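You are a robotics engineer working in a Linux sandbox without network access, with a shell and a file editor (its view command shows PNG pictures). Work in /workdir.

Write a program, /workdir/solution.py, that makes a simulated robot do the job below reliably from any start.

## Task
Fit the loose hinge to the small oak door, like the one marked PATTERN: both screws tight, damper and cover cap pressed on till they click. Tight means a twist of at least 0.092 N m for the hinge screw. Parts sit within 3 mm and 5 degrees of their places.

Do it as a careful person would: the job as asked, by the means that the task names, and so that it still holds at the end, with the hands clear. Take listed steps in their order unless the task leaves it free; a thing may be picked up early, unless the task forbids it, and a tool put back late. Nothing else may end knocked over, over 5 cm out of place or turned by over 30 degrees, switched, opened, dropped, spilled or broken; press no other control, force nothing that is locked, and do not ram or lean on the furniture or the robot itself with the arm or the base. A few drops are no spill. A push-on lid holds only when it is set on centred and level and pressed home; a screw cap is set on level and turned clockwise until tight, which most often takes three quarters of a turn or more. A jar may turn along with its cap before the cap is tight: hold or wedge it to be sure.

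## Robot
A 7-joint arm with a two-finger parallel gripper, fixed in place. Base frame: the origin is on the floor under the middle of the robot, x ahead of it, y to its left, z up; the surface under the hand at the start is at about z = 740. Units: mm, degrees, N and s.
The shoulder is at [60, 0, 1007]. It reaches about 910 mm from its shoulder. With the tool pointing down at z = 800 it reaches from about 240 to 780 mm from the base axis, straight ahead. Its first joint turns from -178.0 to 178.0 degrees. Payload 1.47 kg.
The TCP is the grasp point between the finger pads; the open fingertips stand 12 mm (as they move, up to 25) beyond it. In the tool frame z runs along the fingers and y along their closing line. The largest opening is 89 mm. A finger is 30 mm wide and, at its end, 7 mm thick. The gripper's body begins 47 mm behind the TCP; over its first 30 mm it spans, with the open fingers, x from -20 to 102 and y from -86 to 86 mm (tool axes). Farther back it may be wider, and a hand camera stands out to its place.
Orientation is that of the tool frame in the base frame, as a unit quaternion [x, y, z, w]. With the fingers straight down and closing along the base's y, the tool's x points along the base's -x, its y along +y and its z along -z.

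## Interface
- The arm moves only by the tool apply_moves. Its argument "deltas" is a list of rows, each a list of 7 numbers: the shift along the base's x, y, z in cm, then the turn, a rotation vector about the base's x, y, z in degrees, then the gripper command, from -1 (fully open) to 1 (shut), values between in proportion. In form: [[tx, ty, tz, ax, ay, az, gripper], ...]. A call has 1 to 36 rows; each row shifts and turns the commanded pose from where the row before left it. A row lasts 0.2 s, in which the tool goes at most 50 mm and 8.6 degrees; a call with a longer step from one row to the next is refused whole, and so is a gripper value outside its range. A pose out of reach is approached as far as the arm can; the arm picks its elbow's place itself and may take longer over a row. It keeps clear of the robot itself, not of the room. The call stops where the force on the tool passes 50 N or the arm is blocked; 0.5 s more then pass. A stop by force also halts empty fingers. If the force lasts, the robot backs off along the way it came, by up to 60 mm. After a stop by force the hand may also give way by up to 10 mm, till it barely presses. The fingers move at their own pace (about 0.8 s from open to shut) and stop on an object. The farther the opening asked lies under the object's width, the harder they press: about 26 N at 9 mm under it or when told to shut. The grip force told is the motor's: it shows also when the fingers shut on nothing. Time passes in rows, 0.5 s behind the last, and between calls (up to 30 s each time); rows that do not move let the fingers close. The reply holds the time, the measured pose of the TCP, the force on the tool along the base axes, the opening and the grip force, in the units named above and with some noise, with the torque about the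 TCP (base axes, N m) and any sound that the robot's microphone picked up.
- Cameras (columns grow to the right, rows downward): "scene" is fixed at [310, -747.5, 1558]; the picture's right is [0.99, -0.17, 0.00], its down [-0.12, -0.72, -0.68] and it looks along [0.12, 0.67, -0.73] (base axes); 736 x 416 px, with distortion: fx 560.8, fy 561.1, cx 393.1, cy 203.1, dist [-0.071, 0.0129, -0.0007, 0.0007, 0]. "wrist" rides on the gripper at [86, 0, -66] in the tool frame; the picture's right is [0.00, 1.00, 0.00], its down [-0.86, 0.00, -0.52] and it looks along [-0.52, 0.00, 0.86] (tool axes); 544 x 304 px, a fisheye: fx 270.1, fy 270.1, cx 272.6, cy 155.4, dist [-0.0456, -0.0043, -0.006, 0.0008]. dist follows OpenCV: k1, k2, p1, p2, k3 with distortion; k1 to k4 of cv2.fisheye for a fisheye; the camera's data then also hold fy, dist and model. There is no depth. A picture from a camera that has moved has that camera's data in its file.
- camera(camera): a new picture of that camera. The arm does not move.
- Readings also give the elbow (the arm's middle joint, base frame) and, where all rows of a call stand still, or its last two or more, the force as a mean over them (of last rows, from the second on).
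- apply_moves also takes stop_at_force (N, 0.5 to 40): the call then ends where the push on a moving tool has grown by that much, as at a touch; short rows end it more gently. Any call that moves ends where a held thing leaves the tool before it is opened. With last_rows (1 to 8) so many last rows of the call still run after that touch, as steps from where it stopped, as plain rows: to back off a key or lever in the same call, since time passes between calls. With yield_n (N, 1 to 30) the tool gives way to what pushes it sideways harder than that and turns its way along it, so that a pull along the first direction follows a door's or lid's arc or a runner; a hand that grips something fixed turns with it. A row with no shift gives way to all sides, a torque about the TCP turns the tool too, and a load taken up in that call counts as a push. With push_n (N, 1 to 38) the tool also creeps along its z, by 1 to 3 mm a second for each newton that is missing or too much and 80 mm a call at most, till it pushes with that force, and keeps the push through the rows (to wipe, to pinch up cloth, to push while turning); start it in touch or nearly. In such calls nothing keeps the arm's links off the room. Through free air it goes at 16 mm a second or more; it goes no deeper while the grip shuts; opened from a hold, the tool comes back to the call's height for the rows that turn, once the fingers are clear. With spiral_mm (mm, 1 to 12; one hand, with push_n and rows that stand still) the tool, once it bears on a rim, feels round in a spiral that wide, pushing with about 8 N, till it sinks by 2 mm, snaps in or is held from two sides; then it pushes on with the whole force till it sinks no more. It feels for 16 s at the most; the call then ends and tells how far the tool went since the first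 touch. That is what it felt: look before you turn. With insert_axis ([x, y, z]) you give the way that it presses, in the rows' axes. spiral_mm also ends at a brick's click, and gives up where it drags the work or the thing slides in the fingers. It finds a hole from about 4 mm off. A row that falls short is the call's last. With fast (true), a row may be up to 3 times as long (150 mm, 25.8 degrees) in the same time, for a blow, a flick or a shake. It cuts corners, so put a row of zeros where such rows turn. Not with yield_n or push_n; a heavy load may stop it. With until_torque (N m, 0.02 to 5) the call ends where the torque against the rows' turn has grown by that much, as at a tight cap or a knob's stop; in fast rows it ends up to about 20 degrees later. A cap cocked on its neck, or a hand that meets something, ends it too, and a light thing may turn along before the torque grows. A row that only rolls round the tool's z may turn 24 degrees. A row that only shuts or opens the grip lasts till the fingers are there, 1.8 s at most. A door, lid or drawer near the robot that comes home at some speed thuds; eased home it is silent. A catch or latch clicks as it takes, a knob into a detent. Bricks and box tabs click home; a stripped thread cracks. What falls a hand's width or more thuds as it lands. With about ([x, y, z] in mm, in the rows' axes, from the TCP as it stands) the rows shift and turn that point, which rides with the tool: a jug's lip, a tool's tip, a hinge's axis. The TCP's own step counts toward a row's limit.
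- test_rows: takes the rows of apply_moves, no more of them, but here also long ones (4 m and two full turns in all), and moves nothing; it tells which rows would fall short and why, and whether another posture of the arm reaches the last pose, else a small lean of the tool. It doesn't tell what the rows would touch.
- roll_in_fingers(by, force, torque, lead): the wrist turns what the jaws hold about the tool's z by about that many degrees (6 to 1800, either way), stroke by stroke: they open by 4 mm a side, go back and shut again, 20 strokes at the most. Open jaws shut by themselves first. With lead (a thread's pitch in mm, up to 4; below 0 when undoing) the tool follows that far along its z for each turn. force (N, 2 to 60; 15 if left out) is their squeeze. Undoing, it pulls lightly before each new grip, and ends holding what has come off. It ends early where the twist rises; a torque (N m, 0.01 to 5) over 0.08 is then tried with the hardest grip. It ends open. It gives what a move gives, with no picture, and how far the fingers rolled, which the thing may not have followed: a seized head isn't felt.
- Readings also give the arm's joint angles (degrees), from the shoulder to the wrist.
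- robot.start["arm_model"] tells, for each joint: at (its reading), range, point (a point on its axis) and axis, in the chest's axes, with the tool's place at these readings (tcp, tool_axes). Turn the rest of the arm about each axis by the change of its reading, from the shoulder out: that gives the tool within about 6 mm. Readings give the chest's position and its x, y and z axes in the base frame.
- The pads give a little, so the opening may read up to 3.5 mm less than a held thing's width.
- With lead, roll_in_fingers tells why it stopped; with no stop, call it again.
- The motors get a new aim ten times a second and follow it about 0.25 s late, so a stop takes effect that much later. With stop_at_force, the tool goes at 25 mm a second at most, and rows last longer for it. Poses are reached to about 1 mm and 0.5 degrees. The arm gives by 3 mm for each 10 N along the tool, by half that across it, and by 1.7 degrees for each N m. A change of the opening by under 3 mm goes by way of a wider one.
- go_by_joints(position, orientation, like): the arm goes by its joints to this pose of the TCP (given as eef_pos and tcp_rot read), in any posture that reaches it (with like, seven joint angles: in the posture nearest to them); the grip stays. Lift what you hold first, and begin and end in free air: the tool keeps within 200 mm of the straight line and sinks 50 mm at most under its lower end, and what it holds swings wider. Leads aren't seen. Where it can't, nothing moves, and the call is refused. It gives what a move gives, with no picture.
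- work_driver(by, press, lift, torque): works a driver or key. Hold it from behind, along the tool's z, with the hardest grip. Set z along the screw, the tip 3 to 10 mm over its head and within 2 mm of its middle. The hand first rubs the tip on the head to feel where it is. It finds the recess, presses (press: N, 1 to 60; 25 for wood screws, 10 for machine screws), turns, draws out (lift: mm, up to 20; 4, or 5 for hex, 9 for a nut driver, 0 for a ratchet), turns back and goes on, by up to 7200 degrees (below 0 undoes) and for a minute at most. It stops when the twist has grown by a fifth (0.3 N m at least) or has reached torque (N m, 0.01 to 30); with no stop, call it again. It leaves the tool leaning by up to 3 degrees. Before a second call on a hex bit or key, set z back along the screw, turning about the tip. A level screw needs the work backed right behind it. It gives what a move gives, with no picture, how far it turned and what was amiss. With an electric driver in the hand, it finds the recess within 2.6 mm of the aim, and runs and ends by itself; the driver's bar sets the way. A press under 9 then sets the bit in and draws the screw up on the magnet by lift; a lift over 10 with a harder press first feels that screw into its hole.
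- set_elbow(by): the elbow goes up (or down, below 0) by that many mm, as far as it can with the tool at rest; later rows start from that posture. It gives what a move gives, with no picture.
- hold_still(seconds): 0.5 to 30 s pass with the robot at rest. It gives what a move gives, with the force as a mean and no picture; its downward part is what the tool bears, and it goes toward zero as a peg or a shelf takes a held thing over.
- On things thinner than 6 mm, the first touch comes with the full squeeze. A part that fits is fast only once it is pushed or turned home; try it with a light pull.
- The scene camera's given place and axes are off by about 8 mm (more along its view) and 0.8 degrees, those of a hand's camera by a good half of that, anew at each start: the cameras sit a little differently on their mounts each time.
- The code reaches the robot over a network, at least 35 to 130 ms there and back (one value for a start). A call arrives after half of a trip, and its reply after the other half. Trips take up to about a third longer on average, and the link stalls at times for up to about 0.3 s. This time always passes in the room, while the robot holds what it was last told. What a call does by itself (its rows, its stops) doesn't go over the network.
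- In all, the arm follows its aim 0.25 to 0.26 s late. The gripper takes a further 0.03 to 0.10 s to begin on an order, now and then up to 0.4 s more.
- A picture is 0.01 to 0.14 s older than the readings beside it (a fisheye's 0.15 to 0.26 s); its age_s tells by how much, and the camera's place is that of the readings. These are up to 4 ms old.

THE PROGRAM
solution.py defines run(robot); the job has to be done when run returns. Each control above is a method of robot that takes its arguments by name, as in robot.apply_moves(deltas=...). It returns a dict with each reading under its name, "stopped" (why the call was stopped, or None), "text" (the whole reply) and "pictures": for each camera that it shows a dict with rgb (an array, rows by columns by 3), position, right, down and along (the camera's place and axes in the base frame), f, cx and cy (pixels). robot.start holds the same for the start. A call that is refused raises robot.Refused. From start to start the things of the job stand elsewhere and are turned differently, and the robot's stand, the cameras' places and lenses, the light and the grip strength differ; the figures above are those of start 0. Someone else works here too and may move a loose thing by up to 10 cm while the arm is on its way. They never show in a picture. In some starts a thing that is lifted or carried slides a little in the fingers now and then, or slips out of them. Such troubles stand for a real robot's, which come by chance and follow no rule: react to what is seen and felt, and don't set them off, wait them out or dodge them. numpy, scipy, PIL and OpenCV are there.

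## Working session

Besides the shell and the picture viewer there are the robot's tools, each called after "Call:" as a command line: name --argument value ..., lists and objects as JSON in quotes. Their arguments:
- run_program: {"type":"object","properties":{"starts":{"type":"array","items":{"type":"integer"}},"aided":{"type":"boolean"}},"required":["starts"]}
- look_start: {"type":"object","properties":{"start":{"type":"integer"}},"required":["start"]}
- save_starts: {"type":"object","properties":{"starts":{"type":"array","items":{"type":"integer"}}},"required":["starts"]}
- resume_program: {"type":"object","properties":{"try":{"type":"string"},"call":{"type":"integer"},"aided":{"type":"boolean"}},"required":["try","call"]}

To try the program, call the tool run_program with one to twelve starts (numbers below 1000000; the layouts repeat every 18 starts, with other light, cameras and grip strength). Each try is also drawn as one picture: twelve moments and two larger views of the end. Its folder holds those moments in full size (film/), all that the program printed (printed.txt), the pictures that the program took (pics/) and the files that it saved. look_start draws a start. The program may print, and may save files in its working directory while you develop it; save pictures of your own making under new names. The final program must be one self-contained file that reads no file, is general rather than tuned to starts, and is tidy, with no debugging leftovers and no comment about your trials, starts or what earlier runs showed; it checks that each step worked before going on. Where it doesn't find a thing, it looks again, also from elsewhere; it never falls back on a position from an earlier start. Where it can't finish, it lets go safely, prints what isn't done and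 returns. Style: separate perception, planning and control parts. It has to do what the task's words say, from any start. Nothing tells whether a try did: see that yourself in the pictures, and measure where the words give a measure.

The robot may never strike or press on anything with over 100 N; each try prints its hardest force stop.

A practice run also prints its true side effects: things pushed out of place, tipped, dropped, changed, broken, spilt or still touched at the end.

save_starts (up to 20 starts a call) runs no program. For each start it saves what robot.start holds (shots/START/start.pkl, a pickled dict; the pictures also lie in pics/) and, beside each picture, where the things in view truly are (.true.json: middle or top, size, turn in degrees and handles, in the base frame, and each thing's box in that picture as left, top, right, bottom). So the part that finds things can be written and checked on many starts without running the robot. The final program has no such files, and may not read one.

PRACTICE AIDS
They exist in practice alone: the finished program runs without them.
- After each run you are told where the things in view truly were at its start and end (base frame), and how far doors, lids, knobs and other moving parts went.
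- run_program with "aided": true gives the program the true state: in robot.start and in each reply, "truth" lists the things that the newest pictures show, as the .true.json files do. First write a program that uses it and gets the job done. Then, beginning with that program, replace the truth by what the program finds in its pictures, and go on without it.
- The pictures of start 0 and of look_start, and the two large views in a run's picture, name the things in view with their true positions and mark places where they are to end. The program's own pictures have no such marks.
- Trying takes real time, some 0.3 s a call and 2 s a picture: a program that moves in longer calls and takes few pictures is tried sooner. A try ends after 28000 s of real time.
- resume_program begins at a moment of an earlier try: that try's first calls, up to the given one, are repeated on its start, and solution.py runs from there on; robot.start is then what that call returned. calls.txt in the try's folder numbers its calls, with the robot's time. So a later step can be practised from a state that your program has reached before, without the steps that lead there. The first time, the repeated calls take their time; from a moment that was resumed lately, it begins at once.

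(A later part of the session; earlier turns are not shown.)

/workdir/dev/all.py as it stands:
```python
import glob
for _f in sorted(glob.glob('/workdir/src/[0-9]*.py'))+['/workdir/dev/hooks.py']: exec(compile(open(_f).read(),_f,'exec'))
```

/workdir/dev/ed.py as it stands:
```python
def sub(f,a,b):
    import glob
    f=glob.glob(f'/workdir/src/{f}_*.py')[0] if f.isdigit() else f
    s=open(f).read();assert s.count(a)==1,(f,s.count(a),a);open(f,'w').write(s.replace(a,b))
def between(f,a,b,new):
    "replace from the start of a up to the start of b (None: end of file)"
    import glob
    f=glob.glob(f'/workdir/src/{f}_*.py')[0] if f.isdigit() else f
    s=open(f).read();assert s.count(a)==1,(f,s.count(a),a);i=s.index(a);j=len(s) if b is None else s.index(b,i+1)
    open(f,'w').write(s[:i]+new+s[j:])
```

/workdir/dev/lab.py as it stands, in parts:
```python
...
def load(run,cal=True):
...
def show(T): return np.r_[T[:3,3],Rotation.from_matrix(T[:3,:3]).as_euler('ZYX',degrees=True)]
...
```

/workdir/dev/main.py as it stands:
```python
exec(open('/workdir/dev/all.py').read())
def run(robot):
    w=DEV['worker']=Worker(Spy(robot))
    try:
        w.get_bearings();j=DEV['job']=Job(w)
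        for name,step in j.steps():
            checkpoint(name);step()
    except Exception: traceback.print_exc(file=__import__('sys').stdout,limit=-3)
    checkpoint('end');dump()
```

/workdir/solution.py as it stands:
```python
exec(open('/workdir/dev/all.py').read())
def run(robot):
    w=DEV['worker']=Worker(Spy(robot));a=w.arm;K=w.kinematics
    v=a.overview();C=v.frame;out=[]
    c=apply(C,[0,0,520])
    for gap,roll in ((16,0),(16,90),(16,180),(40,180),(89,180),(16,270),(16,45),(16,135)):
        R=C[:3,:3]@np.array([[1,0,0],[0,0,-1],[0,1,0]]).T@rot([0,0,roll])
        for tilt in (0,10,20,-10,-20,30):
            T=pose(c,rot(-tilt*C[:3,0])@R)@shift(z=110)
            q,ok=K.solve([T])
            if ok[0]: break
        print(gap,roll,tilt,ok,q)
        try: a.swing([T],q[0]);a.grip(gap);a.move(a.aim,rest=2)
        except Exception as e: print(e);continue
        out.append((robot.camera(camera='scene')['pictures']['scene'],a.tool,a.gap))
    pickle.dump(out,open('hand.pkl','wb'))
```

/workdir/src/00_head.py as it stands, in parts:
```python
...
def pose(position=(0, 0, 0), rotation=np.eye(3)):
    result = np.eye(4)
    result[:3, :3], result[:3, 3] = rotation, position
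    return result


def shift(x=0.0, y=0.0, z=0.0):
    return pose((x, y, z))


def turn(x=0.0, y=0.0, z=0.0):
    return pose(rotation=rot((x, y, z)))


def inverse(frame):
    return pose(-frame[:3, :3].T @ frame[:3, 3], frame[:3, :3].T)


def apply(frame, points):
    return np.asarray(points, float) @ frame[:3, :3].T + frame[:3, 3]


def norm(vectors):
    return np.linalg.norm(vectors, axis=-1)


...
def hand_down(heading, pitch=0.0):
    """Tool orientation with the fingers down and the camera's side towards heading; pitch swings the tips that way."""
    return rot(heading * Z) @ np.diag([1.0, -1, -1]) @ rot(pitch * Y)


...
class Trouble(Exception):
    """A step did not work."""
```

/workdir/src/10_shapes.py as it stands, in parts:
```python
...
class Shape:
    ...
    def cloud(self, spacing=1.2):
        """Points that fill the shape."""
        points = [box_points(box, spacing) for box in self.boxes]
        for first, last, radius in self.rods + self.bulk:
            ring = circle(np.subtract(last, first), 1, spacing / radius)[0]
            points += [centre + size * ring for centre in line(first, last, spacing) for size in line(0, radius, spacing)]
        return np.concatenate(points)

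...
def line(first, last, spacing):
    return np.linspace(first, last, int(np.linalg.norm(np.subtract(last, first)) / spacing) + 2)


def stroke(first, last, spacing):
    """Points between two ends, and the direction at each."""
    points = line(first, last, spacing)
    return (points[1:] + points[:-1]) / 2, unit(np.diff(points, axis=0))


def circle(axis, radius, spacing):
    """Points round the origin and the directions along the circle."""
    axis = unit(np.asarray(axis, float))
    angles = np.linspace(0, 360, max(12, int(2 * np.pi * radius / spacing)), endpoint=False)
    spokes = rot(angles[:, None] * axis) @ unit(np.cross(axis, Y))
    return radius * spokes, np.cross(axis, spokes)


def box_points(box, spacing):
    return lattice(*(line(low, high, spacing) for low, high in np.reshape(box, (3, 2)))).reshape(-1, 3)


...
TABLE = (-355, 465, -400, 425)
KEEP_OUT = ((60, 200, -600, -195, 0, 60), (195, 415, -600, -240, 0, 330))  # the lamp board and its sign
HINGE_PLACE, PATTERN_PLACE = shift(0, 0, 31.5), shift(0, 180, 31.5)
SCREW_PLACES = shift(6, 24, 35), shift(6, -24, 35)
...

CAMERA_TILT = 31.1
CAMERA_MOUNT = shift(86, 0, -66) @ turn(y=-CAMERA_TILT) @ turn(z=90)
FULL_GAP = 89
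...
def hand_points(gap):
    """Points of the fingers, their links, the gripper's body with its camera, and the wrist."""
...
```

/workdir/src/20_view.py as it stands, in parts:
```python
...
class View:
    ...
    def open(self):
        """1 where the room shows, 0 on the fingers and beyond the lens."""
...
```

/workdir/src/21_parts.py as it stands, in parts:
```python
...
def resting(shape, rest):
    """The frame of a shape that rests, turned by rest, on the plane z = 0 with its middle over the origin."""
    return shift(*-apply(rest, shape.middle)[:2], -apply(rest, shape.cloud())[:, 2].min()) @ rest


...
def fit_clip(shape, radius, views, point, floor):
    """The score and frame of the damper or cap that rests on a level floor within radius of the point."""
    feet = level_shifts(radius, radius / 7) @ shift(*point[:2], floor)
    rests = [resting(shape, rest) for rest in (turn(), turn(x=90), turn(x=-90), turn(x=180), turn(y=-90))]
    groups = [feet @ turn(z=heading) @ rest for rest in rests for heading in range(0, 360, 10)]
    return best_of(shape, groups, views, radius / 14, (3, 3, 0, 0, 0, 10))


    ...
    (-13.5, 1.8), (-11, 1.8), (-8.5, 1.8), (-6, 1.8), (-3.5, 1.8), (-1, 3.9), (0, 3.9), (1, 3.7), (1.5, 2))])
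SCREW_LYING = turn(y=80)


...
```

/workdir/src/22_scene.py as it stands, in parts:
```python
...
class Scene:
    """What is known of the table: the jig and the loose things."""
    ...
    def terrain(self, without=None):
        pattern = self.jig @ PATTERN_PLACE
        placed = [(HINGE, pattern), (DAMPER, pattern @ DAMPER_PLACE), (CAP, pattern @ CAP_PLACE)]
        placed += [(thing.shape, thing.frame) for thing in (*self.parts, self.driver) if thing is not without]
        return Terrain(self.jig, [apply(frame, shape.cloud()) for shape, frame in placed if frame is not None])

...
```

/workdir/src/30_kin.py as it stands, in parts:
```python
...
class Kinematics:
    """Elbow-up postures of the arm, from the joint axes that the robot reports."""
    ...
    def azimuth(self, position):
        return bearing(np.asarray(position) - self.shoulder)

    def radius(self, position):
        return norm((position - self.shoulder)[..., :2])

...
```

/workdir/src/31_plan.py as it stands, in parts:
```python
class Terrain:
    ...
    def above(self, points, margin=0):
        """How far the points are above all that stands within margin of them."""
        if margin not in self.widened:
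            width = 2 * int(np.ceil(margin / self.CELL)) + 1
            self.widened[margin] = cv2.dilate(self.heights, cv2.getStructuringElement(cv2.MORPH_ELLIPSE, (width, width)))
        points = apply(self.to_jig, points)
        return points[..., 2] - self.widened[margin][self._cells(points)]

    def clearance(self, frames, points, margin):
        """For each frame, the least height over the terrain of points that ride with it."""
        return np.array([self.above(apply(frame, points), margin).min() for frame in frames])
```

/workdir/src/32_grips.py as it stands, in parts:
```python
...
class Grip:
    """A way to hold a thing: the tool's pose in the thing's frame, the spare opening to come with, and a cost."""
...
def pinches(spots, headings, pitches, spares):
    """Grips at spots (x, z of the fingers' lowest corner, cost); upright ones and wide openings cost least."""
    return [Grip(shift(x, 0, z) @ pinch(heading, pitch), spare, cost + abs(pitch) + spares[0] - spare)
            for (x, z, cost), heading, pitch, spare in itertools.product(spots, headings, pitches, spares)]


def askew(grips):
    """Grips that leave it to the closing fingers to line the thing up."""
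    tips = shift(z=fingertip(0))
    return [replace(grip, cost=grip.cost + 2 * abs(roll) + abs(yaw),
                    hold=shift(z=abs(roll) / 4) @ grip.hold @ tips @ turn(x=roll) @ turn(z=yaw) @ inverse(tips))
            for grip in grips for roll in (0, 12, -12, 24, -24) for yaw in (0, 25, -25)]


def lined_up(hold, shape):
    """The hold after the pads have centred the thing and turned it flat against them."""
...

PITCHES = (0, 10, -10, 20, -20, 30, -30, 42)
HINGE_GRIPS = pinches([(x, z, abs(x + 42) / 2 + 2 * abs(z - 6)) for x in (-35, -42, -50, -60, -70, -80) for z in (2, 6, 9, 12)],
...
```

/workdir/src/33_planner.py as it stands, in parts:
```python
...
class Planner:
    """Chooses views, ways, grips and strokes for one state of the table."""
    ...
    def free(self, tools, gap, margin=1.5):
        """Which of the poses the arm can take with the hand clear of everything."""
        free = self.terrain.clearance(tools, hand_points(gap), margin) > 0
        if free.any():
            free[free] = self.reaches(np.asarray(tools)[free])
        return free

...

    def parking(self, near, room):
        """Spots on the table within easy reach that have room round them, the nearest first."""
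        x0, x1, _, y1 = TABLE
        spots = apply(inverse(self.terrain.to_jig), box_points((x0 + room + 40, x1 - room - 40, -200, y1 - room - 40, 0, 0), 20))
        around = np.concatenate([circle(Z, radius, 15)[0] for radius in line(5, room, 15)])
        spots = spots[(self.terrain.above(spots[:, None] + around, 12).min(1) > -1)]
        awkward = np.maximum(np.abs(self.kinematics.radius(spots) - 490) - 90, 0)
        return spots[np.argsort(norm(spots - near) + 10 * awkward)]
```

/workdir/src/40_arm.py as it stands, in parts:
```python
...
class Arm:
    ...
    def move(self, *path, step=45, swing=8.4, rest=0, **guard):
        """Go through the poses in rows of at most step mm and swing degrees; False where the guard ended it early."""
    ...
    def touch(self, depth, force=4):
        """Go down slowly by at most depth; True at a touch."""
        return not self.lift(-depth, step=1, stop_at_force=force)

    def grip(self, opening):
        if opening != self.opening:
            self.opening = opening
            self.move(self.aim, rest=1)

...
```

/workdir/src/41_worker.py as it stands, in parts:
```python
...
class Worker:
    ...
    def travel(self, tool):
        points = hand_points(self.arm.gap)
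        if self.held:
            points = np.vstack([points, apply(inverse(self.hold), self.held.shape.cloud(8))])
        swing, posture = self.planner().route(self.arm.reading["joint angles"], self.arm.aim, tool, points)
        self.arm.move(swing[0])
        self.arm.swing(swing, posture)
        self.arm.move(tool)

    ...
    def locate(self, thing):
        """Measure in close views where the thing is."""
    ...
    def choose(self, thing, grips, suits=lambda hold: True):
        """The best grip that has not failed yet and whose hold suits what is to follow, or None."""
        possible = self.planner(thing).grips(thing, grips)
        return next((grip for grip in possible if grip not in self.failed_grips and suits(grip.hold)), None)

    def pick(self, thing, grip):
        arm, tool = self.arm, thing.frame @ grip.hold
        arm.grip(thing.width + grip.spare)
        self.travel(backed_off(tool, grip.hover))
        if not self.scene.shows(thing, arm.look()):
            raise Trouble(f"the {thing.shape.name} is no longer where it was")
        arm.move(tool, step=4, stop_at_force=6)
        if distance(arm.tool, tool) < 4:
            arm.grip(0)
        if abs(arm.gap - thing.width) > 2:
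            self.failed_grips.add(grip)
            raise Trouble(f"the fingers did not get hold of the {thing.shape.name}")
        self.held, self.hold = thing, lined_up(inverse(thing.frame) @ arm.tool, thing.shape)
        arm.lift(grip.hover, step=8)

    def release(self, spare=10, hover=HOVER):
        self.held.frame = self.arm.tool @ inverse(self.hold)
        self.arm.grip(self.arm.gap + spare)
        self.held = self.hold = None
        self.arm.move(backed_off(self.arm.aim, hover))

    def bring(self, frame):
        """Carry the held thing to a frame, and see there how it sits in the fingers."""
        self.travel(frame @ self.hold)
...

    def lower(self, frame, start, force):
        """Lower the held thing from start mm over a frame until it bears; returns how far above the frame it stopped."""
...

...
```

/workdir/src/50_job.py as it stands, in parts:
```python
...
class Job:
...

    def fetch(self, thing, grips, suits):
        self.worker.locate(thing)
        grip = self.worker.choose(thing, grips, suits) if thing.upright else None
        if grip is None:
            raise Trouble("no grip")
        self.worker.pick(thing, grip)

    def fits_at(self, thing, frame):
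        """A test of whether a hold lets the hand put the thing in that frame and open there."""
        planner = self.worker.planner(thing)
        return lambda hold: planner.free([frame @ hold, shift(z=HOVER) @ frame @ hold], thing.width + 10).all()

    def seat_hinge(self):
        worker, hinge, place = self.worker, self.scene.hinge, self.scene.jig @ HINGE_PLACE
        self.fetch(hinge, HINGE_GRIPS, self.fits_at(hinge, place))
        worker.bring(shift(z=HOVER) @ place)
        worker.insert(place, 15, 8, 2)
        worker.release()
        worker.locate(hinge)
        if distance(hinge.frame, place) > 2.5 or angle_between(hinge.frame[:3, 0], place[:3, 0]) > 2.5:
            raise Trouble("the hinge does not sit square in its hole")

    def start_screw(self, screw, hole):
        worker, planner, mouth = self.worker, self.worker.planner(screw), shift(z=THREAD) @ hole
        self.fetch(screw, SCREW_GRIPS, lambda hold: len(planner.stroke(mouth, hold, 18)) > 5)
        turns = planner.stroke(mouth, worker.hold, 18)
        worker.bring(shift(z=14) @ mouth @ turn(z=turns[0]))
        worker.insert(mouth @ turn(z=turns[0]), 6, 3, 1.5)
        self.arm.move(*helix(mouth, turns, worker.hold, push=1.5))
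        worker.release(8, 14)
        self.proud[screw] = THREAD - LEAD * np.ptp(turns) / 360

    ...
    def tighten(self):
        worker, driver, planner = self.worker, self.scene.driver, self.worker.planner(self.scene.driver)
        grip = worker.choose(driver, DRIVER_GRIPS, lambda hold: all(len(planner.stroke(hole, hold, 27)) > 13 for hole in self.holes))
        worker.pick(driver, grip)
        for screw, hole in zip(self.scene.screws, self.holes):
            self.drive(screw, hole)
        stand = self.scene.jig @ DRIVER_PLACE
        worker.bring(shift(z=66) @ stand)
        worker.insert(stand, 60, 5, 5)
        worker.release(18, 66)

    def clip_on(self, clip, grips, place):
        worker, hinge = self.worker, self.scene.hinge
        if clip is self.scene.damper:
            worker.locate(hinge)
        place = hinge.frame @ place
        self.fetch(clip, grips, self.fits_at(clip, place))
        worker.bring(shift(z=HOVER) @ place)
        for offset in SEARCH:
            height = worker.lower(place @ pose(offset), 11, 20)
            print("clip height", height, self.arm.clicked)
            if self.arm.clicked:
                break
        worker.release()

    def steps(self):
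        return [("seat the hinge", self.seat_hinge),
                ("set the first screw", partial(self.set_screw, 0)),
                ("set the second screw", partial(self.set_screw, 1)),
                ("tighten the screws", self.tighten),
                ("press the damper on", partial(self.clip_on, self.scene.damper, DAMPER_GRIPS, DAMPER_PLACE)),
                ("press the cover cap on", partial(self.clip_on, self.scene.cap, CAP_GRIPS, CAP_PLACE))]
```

View /workdir/pics/m.png

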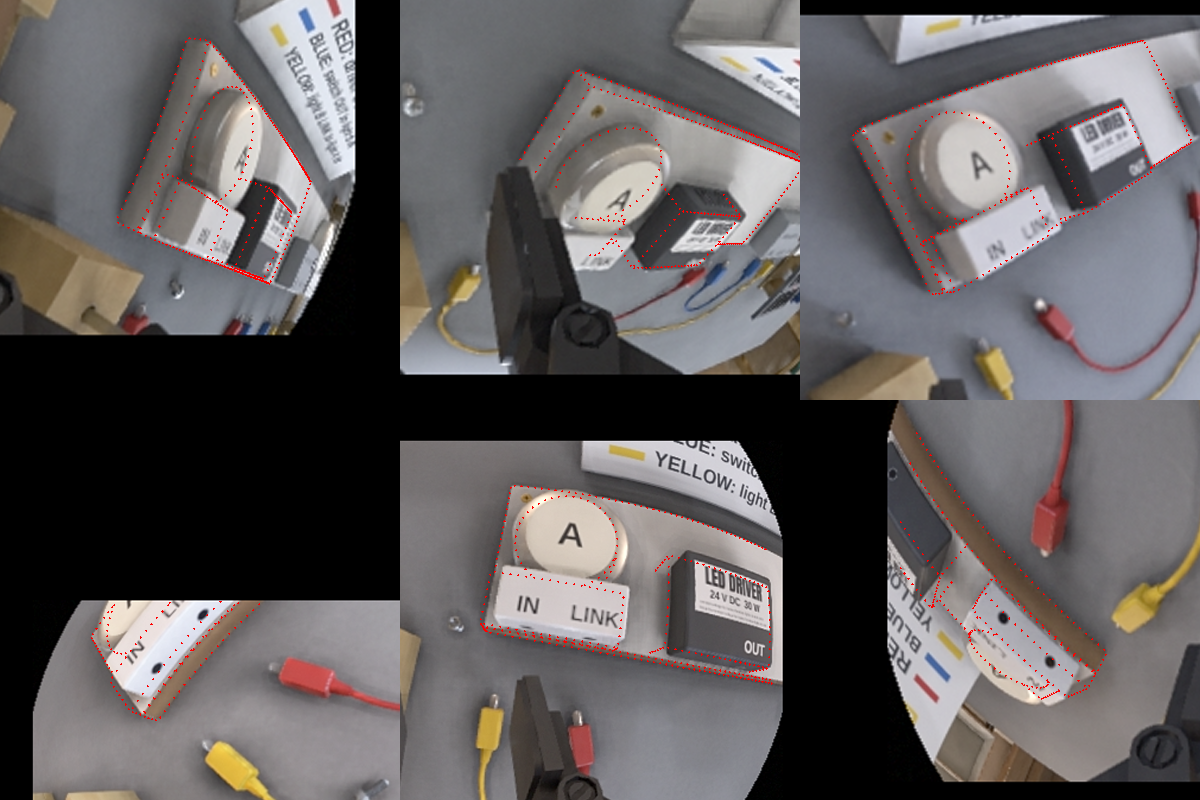

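```bash
cd /workdir && python - <<'E'
exec(open('/workdir/dev/ed.py').read())
between('10','KEEP_OUT =','HINGE_PLACE,','''KEEP_OUT = ((68, 176, -600, -199, 0, 19), (69, 165, -600, -204, 0, 42), (69, 130, -600, -303, 0, 54),   # the lamp board
            (197, 415, -600, -242, 0, 330))                                                            # and its sign
''')
sub('21','SCREW_LYING = turn(y=80)\n','')
sub('10','\nCAMERA_TILT = 31.1','''
# How each part can rest on a level surface; the first way is the upright one.
SCREW_LYING = turn(y=80)
CLIP_RESTS = (turn(), turn(x=90), turn(x=-90), turn(x=180), turn(y=-90))
RESTS = {HINGE: (turn(y=-14),), SCREW: (turn(), SCREW_LYING), DAMPER: CLIP_RESTS, CAP: CLIP_RESTS}

CAMERA_TILT = 31.1''')
sub('21','(turn(), turn(x=90), turn(x=-90), turn(x=180), turn(y=-90))','RESTS[shape]')
between('32','PITCHES =',None,'''def in_rest(rest, grips):
    """Grips that were laid out level round a thing that rests turned."""
    return [replace(grip, hold=inverse(rest) @ grip.hold) for grip in grips]


PITCHES = (0, 10, -10, 20, -20, 30, -30, 42, -42)
GRIPS = {
    HINGE: pinches([(x, z, abs(x + 42) / 2 + 2 * abs(z - 6)) for x in (-35, -42, -50, -60, -70, -80) for z in (2, 6, 9, 12)],
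                   (0, 180), PITCHES, (16, 8)),
    DAMPER: pinches([(0, 3, 0), (0, 9, 6), (-8, 3, 8), (8, 3, 8)], (0, 180), PITCHES, (16, 8)),
    CAP: pinches([(0, 2, 0), (0, 5, 6), (-10, 2, 8), (10, 2, 8)], (0, 180), PITCHES, (16, 8)),
    SCREW: (pinches([(0, -4, 0)], range(0, 360, 15), (0,), (12, 7))
            + pinches([(0, -7, 10)], range(0, 360, 15), PITCHES[1:], (12, 7))),
    DRIVER: [Grip(pose(130 * Z, hand_down(22.5 + heading, pitch)) @ shift(z=-10), 18, pitch, 66)
             for heading in range(0, 360, 45) for pitch in range(0, 66, 5)]}
# Taken from behind with the hand nearly level, a lying screw points along the fingers and can be stood on its tip.
RAISING_GRIPS = in_rest(SCREW_LYING, pinches([(2.7, -4.5, 0)], (180,), (60,), (12, 7)))
LYING_GRIPS = in_rest(SCREW_LYING, pinches([(0, -4.5, 0), (-9, -4.5, 5), (9, -4.5, 5)], (0, 180), (0,), (12, 7))
                      + pinches([(0, -4.5, 0)], (0, 180), (42, -42), (12, 7)))


def makeshift_grips(thing):
    """Sets of grips with which to move a thing to a better place, the best set first."""
    if thing.shape is SCREW and not thing.upright:
        yield RAISING_GRIPS
        grips = LYING_GRIPS
    else:
        grips = GRIPS[thing.shape]
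    yield grips
    yield askew(grips)


''')
between('33','    def parking',None,'''    def parking(self, thing, hold):
        """A frame on free table, upright if the hold allows, from which the thing can be taken well; or None."""
        x0, x1, _, y1 = TABLE
        spots = apply(inverse(self.terrain.to_jig), box_points((x0 + 70, x1 - 70, -170, y1 - 70, 0, 0), 25))
        room = np.ptp(thing.shape.cloud(8), axis=0).max() / 2 + 25
        around = np.concatenate([circle(Z, radius, 15)[0] for radius in line(5, room, 15)])
        spots = spots[self.terrain.above(spots[:, None] + around, 12).min(1) > -1]
        awkward = np.maximum(np.abs(self.kinematics.radius(spots) - 520) - 70, 0)
        spots = spots[np.argsort(norm(spots - thing.middle) + 5 * awkward)]
        for rest, spot in itertools.product(RESTS[thing.shape], spots[:40:4]):
            inwards = pose(spot) @ turn(z=self.kinematics.azimuth(spot) + 180)
            frames = np.array([inwards @ turn(z=angle) @ resting(thing.shape, rest)
                               for angle in sorted(range(-180, 180, 30), key=abs)])
            for frame in frames[self.free(shift(z=2) @ frames @ hold, thing.width + 10)]:
                parked = replace(thing, frame=frame)
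                if next(self.grips(parked, next(makeshift_grips(parked))), None):
                    return frame
        return None


''')
sub('41','''        arm.move(tool, step=4, stop_at_force=6)
''','''        if self.planner(thing).terrain.clearance([tool], hand_points(thing.width), 0)[0] < 1:
            arm.move(shift(z=3) @ tool, step=4, stop_at_force=6) and arm.touch(6, 3)
        else:
            arm.move(tool, step=4, stop_at_force=6)
''')
sub('41','''    def release(''','''    def fetch(self, thing, suits):
        """Pick a part up with a hold that suits what is to follow; where none can be had, move it to a better place first."""
        for _ in range(5):
            self.locate(thing)
            if thing.upright and (grip := self.choose(thing, GRIPS[thing.shape], suits)):
                return self.pick(thing, grip)
            planner = self.planner(thing)
            for grips in makeshift_grips(thing):
                if grip := self.choose(thing, grips, lambda hold: planner.parking(thing, lined_up(hold, thing.shape)) is not None):
                    self.pick(thing, grip)
                    self.park()
                    break
        raise Trouble(f"the {thing.shape.name} cannot be gripped where it is")

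    def park(self):
        frame = self.planner().parking(self.held, self.hold)
        if frame is None:
            raise Trouble(f"there is no place to put the {self.held.shape.name} down")
        self.bring(shift(z=25) @ frame)
        self.lower(frame, 6, 3)
        self.release()

    def release(''')
sub('41','points = hand_points(self.arm.gap)','points = hand_points(round(self.arm.gap))')
between('50','    def fetch','    def fits_at','')
sub('50','self.fetch(hinge, HINGE_GRIPS, ','worker.fetch(hinge, ')
sub('50','self.fetch(screw, SCREW_GRIPS, ','worker.fetch(screw, ')
sub('50','self.fetch(clip, grips, ','worker.fetch(clip, ')
sub('50','clip, grips, place','clip, place');sub('50',' DAMPER_GRIPS,','');sub('50',' CAP_GRIPS,','');sub('50','DRIVER_GRIPS','GRIPS[DRIVER]')
E
cp dev/main.py solution.py
cat > t2.py <<'E'
exec(open('dev/lab.py').read())
for L,(jig,out) in pickle.load(open('dev/frames.pkl','rb')).items():
    if len(sys.argv)>1 and str(L) not in sys.argv: continue
    K=Kinematics(pickle.load(open(f'shots/{L}/start.pkl','rb')));S=Scene(jig)
    for i,fr in out: S.parts[i].frame=fr
    for i,fr in out:
        th=S.parts[i];th.frame=fr
        if i: S.hinge.frame=jig@HINGE_PLACE
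        P=Planner(K,S.terrain(th));t=time.time()
        place=jig@HINGE_PLACE@[np.eye(4),DAMPER_PLACE,CAP_PLACE,np.eye(4)][i];G=GRIPS[th.shape]
        suits=(lambda hold:P.free([place@hold,shift(z=HOVER)@place@hold],th.width+10).all()) if i<3 else (lambda hold:len(P.stroke(jig@shift(z=10)@SCREW_PLACES[1],hold,18))>5)
        g=next((g for g in P.grips(th,G) if suits(g.hold)),None) if th.upright else None;how='direct'
        if g is None:
            for how,G in enumerate(makeshift_grips(th)):
                g=next((g for g in P.grips(th,G) if P.parking(th,lined_up(g.hold,th.shape)) is not None),None)
                if g: how=how,show(inverse(jig)@P.parking(th,lined_up(g.hold,th.shape))).round().tolist();break
        if g is None or g.cost>6: print(L,th.shape.name,show(inverse(jig)@fr).round(),how,g and (show(g.hold@turn(x=180)).round().tolist(),g.spare,g.cost),round(time.time()-t,1))
E
python t2.py
```

```text
0 hinge [ 153.  341.   17. -123.  -14.  -15.] (0, [-126.0, 353.0, 15.0, -176.0, -14.0, 0.0]) ([-35.0, -0.0, 35.0, 180.0, -42.0, 0.0], 16, 42.0) 2.2
2 hinge [119. 357.  18.  25.  -2.  -2.] direct ([-50.0, 0.0, 34.0, 0.0, 0.0, -0.0], 16, 10.0) 0.3
2 screw [115. -87.   5.  67.  80.  -0.] (2, [-145.0, 161.0, 5.0, -155.0, 80.0, 0.0]) ([-22.0, 0.0, -5.0, -110.0, 63.0, 67.0], 12, 30) 0.2
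3 screw [-144.   32.   15.  -96.    0.    0.] direct ([-2.0, -1.0, 22.0, 30.0, -20.0, -0.0], 12, 30) 8.4
3 screw [-211.  -49.   15.  -93.    0.    0.] direct ([-3.0, -1.0, 22.0, 15.0, -20.0, -0.0], 12, 30) 6.5
3 damper [ 219.  413.    0. -149.    0.    0.] direct ([-1.0, 0.0, 30.0, 180.0, 10.0, 0.0], 16, 10) 0.2
4 hinge [-30. 284.  13.  81.  -5.   0.] (1, [-126.0, 357.0, 15.0, 177.0, -14.0, 0.0]) ([-38.0, -5.0, 43.0, -153.0, 23.0, -2.0], 16, 84.5) 4.1
5 damper [-126.   62.    0.   61.    0.    0.] direct ([0.0, 0.0, 28.0, 0.0, 0.0, -0.0], 8, 8) 0.1
6 screw [  41. -313.    5. -107.   80.   -0.] (2, [104.0, -146.0, 15.0, -108.0, 0.0, 0.0]) ([-21.0, -10.0, 15.0, 155.0, 25.0, -37.0], 12, 115) 0.4
7 hinge [180. 339.  15. 135. -14.  -0.] direct ([-32.0, 0.0, 35.0, 0.0, 20.0, -0.0], 16, 23.5) 0.3
7 damper [-110.   67.    0.  -54.    0.    0.] (1, [-161.0, -178.0, -0.0, 108.0, 0.0, 0.0]) ([-8.0, -5.0, 30.0, 25.0, -5.0, 11.0], 16, 57) 0.7
10 screw [  83. -142.   15.   -3.    0.    0.] direct ([2.0, 1.0, 22.0, 30.0, 20.0, -0.0], 7, 35) 0.1
12 hinge [ 51. 379.  14. 117. -10.   1.] direct ([-80.0, 0.0, 34.0, 180.0, 0.0, 0.0], 16, 25.0) 0.2
12 screw [-142. -159.    5.  -73.   80.    0.] (0, [-139.0, -170.0, 15.0, 140.0, 0.0, 0.0]) ([-19.0, -0.0, 15.0, 180.0, 20.0, -0.0], 12, 60) 0.3
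12 screw [  67. -181.   15.    3.    0.    0.] direct ([1.0, -3.0, 22.0, -75.0, 20.0, -0.0], 12, 30) 0.1
12 damper [-118.  139.    0. -122.    0.    0.] direct ([8.0, 0.0, 28.0, 180.0, 0.0, 0.0], 8, 16) 0.1
13 hinge [ 48. 372.  18.  60. -12. -34.] direct ([-41.0, 0.0, 39.0, -0.0, 10.0, -0.0], 16, 22.0) 0.2
14 damper [-112.  165.    0.  144.    0.    0.] (1, [-157.0, 89.0, -0.0, 151.0, 0.0, 0.0]) ([8.0, 0.0, 28.0, -155.0, 0.0, 0.0], 16, 33) 0.8
17 hinge [ 208.  287.   15. -148.  -14.   -0.] direct ([-37.0, -0.0, 35.0, 180.0, -30.0, 0.0], 16, 30.0) 0.3
```

Call:
run_program --starts '[0]' --aided true

```text
start 0: the program ran to its end; ended at 174 s after 129 calls; force stops 0; side effects: none; picture: runs/022_start0/film.png
truly, at the start (base frame, mm): loose cup hinge middle [778.0, 46.0, 752.0], turned 144.0 degrees; hinge screw middle [442.0, -249.0, 748.0], turned -101.0 degrees; hinge screw middle [452.0, -327.0, 748.0], turned 121.0 degrees; clip-on damper middle [378.0, -204.0, 750.0], turned 170.0 degrees; hinge cover cap middle [430.0, -141.0, 746.0], turned 5.0 degrees
truly, at the end (base frame, mm): loose cup hinge middle [568.0, -326.0, 776.0], turned -90.0 degrees; hinge screw middle [442.0, -249.0, 748.0], turned -101.0 degrees; hinge screw middle [531.0, -341.0, 787.0], turned -119.0 degrees; clip-on damper middle [378.0, -204.0, 750.0], turned 170.0 degrees; hinge cover cap middle [430.0, -141.0, 746.0], turned 5.0 degrees; orange cross screwdriver middle [639.0, -455.0, 833.0], turned 0.0 degrees; yellow plug middle [612.0, -541.0, 746.0], turned -176.0 degrees; red plug middle [613.0, -600.0, 746.0], turned -135.0 degrees; red link lead middle [555.0, -712.0, 743.0]
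[45] == seat the hinge clock 60.7 real 50
[54] examine hinge at [173. 370.  12.] 1.66 [ 152.7  340.7   15.9 -123.   -13.4  -14.4] mid [173.2 370.1  12.2] true [173.8 371.7  12.1] yaw 144 tilt 20
[54] grip hinge None
[54] grip hinge (array([-35.4,  -0. ,  34.6, 180. , -42. ,   0. ]), 16, 42.0)
[58] shows hinge True 1.32
[66] hold hinge change [-0. -0.  0.  0.  0.  0.] mid [-91.9 357.1  35.9] true [-90.2 356.6  37.1] yaw 93 tilt 14
[68] lower hinge -1.0 [0.23 0.33] 
[81] examine hinge at [-91. 355.  10.] 1.89 [-126.2  352.1   15.1 -176.6  -14.6    0.2] mid [-90.6 354.2  10.8] true [-89.2 354.6  11.1] yaw 93 tilt 14
[81] grip hinge (array([-42.,   0.,  31., 180.,   0.,   0.]), 16, 0.0)
[86] shows hinge True 0.97
[94] hold hinge change [ 0.  0. -0.  0.  0.  0.] mid [-36.5   1.3  68.1] true [-37.1   1.6  68.1] yaw -90 tilt 0
[96] lower hinge -0.3 [0.29 0.28] 
[110] examine hinge at [-35.   0.  36.] 1.93 [ 0.  -0.3 31.7  0.4 -0.1  0. ] mid [-35.6  -0.5  36.5] true [-36.1  -0.4  36.1] yaw -90 tilt 0
[111] == set the first screw clock 151.2 real 135
[120] examine screw at [-153.   -3.    8.] 2.12 [-152.5   -2.6   15.     3.     0.     0. ] mid [-152.5   -2.6    8.3] true [-152.1   -1.4    8.1] yaw 121 tilt 0
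[120] grip screw (array([  0.,   0.,  21., -45.,   0.,  -0.]), 12, 0)
[124] shows screw True 0.53
Traceback (most recent call last):
  File "/workdir/src/41_worker.py", line 22, in travel
    self.arm.swing(swing, posture)
    ~~~~~~~~~~~~~~^^^^^^^^^^^^^^^^
  File "/workdir/src/40_arm.py", line 65, in swing
    self._take(self.robot.go_by_joints(position=path[-1][:3, 3].tolist(), like=posture.tolist(),
    ~~~~~~~~~~^^^^^^^^^^^^^^^^^^^^^^^^^^^^^^^^^^^^^^^^^^^^^^^^^^^^^^^^^^^^^^^^^^^^^^^^^^^^^^^^^^
  File "/workdir/src/40_arm.py", line 43, in _take
    raise Dropped("it slipped out of the fingers")
<run_path>.Dropped: it slipped out of the fingers
[129] == end clock 174.0 real 160
```

```bash
cd /workdir && ls && wc -l src/* dev/*.py && cat src/00_head.py src/10_shapes.py
```

```text
Th.npy
a.txt
b.txt
dev
hin.pkl
hm.npz
mont.py
ov.py
pics
pl.py
runs
shots
solution.py
src
src_old1
start0
t.py
t2.py
   97 src/00_head.py
  165 src/10_shapes.py
  222 src/20_view.py
  151 src/21_parts.py
   67 src/22_scene.py
    4 src/23_hold.py
   72 src/30_kin.py
   33 src/31_plan.py
   81 src/32_grips.py
  116 src/33_planner.py
   89 src/40_arm.py
  153 src/41_worker.py
  144 src/50_job.py
    2 dev/all.py
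  122 dev/base.py
   25 dev/coarse.py
   58 dev/collect.py
   10 dev/ed.py
   66 dev/hooks.py
   76 dev/lab.py
    9 dev/main.py
   53 dev/sfm.py
 1815 total
"""Fit a cup hinge to a door: seat it, drive both screws tight, clip on the damper and the cover cap.

The file has five parts: geometry, shapes of the things, perception, planning, and control with the job itself.
Lengths are in mm, angles in degrees, poses are 4 x 4 matrices in the base frame unless named otherwise.
"""
import itertools
from dataclasses import dataclass, replace
from functools import cache, cached_property, partial
from typing import Callable

import cv2
import numpy as np
from scipy.spatial.transform import Rotation

# ======================================================================================================================
# Geometry
# ======================================================================================================================

X, Y, Z = np.eye(3)


def rot(vector):
    return Rotation.from_rotvec(np.asarray(vector, float), degrees=True).as_matrix()


def rotvec(matrix):
    return Rotation.from_matrix(matrix).as_rotvec(degrees=True)


def pose(position=(0, 0, 0), rotation=np.eye(3)):
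    result = np.eye(4)
    result[:3, :3], result[:3, 3] = rotation, position
    return result


def shift(x=0.0, y=0.0, z=0.0):
    return pose((x, y, z))


def turn(x=0.0, y=0.0, z=0.0):
    return pose(rotation=rot((x, y, z)))


def inverse(frame):
    return pose(-frame[:3, :3].T @ frame[:3, 3], frame[:3, :3].T)


def apply(frame, points):
    return np.asarray(points, float) @ frame[:3, :3].T + frame[:3, 3]


def norm(vectors):
    return np.linalg.norm(vectors, axis=-1)


def unit(vectors):
    return vectors / (norm(vectors)[..., None] + 1e-12)


def wrap(angle):
    return (angle + 180) % 360 - 180


def bearing(vector):
    return np.degrees(np.arctan2(vector[..., 1], vector[..., 0]))


def angle_between(a, b):
    return np.degrees(np.arccos(np.clip(unit(a) @ unit(b), -1, 1)))


def distance(frame, other):
    return norm(frame[:3, 3] - other[:3, 3])


def hand_down(heading, pitch=0.0):
    """Tool orientation with the fingers down and the camera's side towards heading; pitch swings the tips that way."""
    return rot(heading * Z) @ np.diag([1.0, -1, -1]) @ rot(pitch * Y)


def heading_of(tool):
    """The heading of a tool pose (or of many) that points roughly down."""
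    return np.degrees(np.arctan2(tool[..., 0, 1] + tool[..., 1, 0], tool[..., 0, 0] - tool[..., 1, 1]))


def lattice(*axes):
    return np.stack(np.meshgrid(*axes, indexing="ij"), -1).astype(float)


def score_of(entry):
    return entry[0]


class Trouble(Exception):
    """A step did not work."""


# ======================================================================================================================
# Shapes of the things
# ======================================================================================================================

@dataclass(frozen=True, eq=False)
class Shape:
    """Boxes (x0, x1, y0, y1, z0, z1), level rings (x, y, z, radius) and rods (end, end, radius) in a thing's frame.

    The bulk is made of further rods, which take up room but give no reliable edges.
    """
    name: str
    boxes: tuple = ()
    rings: tuple = ()
    rods: tuple = ()
    bulk: tuple = ()
    spacing: float = 2.0

    @cache
    def cloud(self, spacing=1.2):
        """Points that fill the shape."""
        points = [box_points(box, spacing) for box in self.boxes]
        for first, last, radius in self.rods + self.bulk:
            ring = circle(np.subtract(last, first), 1, spacing / radius)[0]
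            points += [centre + size * ring for centre in line(first, last, spacing) for size in line(0, radius, spacing)]
        return np.concatenate(points)

    @cached_property
    def middle(self):
        points = self.cloud(20)
        return (points.min(0) + points.max(0)) / 2

    def hides(self, points, eye):
        """Which of the points lie behind the shape, seen from the eye."""
        boxes, sight = np.reshape(self.boxes, (-1, 1, 3, 2)), unit(eye - points)
        crossings = (boxes - points[..., None]) / (sight[..., None] + 1e-9)
        hidden = (crossings.max(3).min(2) > np.maximum(crossings.min(3).max(2), 0.3)).any(0)
        for first, last, radius in self.rods:
            length, axis = norm(np.subtract(last, first)), unit(np.subtract(last, first))
            height, climb = (points - first) @ axis, sight @ axis + 1e-9
            offset, drift = points - first - height[:, None] * axis, sight - climb[:, None] * axis
            near, far = np.sort([-height / climb, (length - height) / climb], 0)
            closest = np.clip(-(offset * drift).sum(1) / (norm(drift) ** 2 + 1e-9), np.maximum(near, 0.3), far)
            hidden |= (far > 0.3) & (norm(offset + closest[:, None] * drift) < radius - 0.2)
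        return hidden

    @cached_property
    def creases(self):
        """Points and directions of the rings and of those box edges that don't lie flat in another box's face."""
        boxes, parts = np.reshape(self.boxes, (-1, 3, 2)), []
        for box in boxes:
            for first, last in itertools.combinations(np.array(list(itertools.product(*box)), float), 2):
                if np.count_nonzero(first - last) == 1:
                    points, directions = stroke(first, last, self.spacing)
                    round_about = points[:, None, None] + box_points((-0.01, 0.01) * 3, 1)[:, None]
                    filled = ((round_about > boxes[..., 0]) & (round_about < boxes[..., 1])).all(3).any(2).sum(1)
                    parts.append((points[filled % 4 > 0], directions[filled % 4 > 0]))
        for *centre, radius in self.rings:
            ring, directions = circle(Z, radius, 2)
            parts.append((ring + centre, directions))
        return parts

    def outline(self, eye):
        """Points on the edges that show from the eye, and the edges' directions there."""
        parts = list(self.creases)
        for *ends, radius in self.rods:
            first, last = np.array(ends, float)
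            side = radius * unit(np.cross(last - first, eye - first))
            for end, other, offset in ((first, last, side), (last, first, -side)):
                ring, directions = circle(end - other, radius, self.spacing)
                shown = ((eye - end) @ (end - other) > 0) | (ring @ (eye - end) > 0)
                parts += [(end + ring[shown], directions[shown]), stroke(end + offset, other + offset, self.spacing)]
        points, directions = map(np.concatenate, zip(*parts))
        shown = ~self.hides(points, eye)
        return points[shown], directions[shown]


def line(first, last, spacing):
    return np.linspace(first, last, int(np.linalg.norm(np.subtract(last, first)) / spacing) + 2)


def stroke(first, last, spacing):
    """Points between two ends, and the direction at each."""
    points = line(first, last, spacing)
    return (points[1:] + points[:-1]) / 2, unit(np.diff(points, axis=0))


def circle(axis, radius, spacing):
    """Points round the origin and the directions along the circle."""
    axis = unit(np.asarray(axis, float))
    angles = np.linspace(0, 360, max(12, int(2 * np.pi * radius / spacing)), endpoint=False)
    spokes = rot(angles[:, None] * axis) @ unit(np.cross(axis, Y))
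    return radius * spokes, np.cross(axis, spokes)


def box_points(box, spacing):
    return lattice(*(line(low, high, spacing) for low, high in np.reshape(box, (3, 2)))).reshape(-1, 3)


# The jig's frame has its origin on the table under the door's cup hole, y towards the PATTERN hinge, z up.
TABLE_HEIGHT, DOOR = 740, 30
JIG = Shape("jig", spacing=6, rings=((0, 0, 30.5, 17.1), (6, 24, 30.5, 2.3), (6, -24, 30.5, 2.3)), boxes=(
    (-22.6, 124.8, -58.2, 238.2, 12, 30.4),   # door
    (-86, 141.3, -75.3, 255.3, 1.2, 12),      # base board
    (-85.3, -64.6, -75, 255, 12, 38.2),       # front rail
    (124.9, 140.7, -75, 255, 12, 28),         # back rail
    (10.3, 90.3, -75, -59, 12, 30.5),         # side blocks
    (10.3, 90.3, 238.8, 255, 12, 30.5),
    (38.5, 62.5, -75.3, -46, 31.5, 33.5),     # clamps
    (38.5, 62.5, 225.6, 255.3, 31.5, 33.5),
    (-84.8, 56.5, -155.3, -104.8, 1, 13.8),   # stand of the screwdriver
    (15.5, 56, -155, -105, 13.8, 60.4),
    (5, 145.8, 290, 350.6, 1.2, 6),           # rest for the hinge
    (35.2, 50.5, 290, 350.6, 6, 22.4)))
TABLE = (-355, 465, -400, 425)
KEEP_OUT = ((68, 176, -600, -199, 0, 19), (69, 165, -600, -204, 0, 42), (69, 130, -600, -303, 0, 54),   # the lamp board
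            (197, 415, -600, -242, 0, 330))                                                            # and its sign
HINGE_PLACE, PATTERN_PLACE = shift(0, 0, 31.5), shift(0, 180, 31.5)
SCREW_PLACES = shift(6, 24, 35), shift(6, -24, 35)
DRIVER_PLACE = shift(35.5, -130, 6)

# The hinge's frame has its origin in the middle of the cup, level with the flange's underside; the arm points to -x.
HINGE = Shape("hinge", rods=(((0, 0, 0), (0, 0, 0.7), 18.7),), bulk=(((0, 0, -11.5), (0, 0, 0), 17), ((-10, 0, 3), (-15, 0, 8), 5)),
              boxes=((-90, -15.1, -9, 9, 8.2, 21.1), (-3.2, 16.1, -32.1, -9.2, 0.6, 1.5), (-3.2, 16.1, 9.2, 32.1, 0.6, 1.5),
                     (10.8, 16.1, -9.2, 9.2, 0.6, 1.5)),
              rings=((-31, 0, 21.1, 3.5), (-70, 0, 21.1, 3.5), (-50, 0, 21.4, 3.6), (6, 24, 1.5, 2.7), (6, -24, 1.5, 2.7)))
SCREW = Shape("screw", rods=(((0, 0, -15), (0, 0, -1.5), 2.6), ((0, 0, -1.5), (0, 0, 1.6), 4.6)), spacing=1)
DAMPER = Shape("damper", rods=(((14, 0, 15), (27, 0, 15), 2.8), ((27, 0, 15), (30, 0, 15), 4.3)), boxes=(
    (-13.9, 13.9, -11.9, 11.9, 9.6, 20.3), (-13.9, 13.9, -11.9, -9.6, 0, 9.6), (-13.9, 13.9, 9.6, 11.9, 0, 9.6)))
CAP = Shape("cover cap", boxes=(
    (-16.8, 16.8, -11.8, 11.8, 8.6, 12.3), (-16.8, 16.8, -11.8, -9.9, 0, 8.6), (-16.8, 16.8, 9.9, 11.8, 0, 8.6)))
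DRIVER = Shape("screwdriver", rods=(((0, 0, 0), (0, 0, 80), 2.8), ((0, 0, 80), (0, 0, 103), 10.5), ((0, 0, 112), (0, 0, 163), 14)),
               bulk=(((0, 0, 103), (0, 0, 174), 14.5),))
DAMPER_PLACE, CAP_PLACE = shift(-31, 0, 12.6), shift(-70, 0, 12.6)

# How each part can rest on a level surface; the first way is the upright one.
SCREW_LYING = turn(y=80)
CLIP_RESTS = (turn(), turn(x=90), turn(x=-90), turn(x=180), turn(y=-90))
RESTS = {HINGE: (turn(y=-14),), SCREW: (turn(), SCREW_LYING), DAMPER: CLIP_RESTS, CAP: CLIP_RESTS}

CAMERA_TILT = 31.1
CAMERA_MOUNT = shift(86, 0, -66) @ turn(y=-CAMERA_TILT) @ turn(z=90)
FULL_GAP = 89


def fingertip(gap):
    """How far the fingertips stand beyond the TCP."""
    return np.interp(gap, [24, 40, 60, FULL_GAP], [25, 24, 20.7, 12])


def finger_boxes(gap):
    tip, inner = fingertip(gap), gap / 2
    return [(-15, 15, *sorted((side * inner, side * (inner + thickness))), tip - far, tip - near)
            for side in (1, -1) for thickness, near, far in ((7, 0, 11), (14, 11, 42), (21, 42, 58), (42, 58, 80))]


@cache
def hand_points(gap):
    """Points of the fingers, their links, the gripper's body with its camera, and the wrist."""
    links = 58 + gap / 3
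    body = ((-9, 9, -links, links, -77, -40), (-32, 32, -56, 56, -100, -46), (-40, 40, -56, 56, -185, -100),
            (-61, -30, -20, 20, -125, -84), (37, 114, -16, 16, -135, -66), (-41, 41, -41, 41, -300, -185))
    return np.concatenate([box_points(box, 4 + (box[3] - box[2]) / 3) for box in finger_boxes(gap)]
                          + [box_points(box, 21) for box in body])
```

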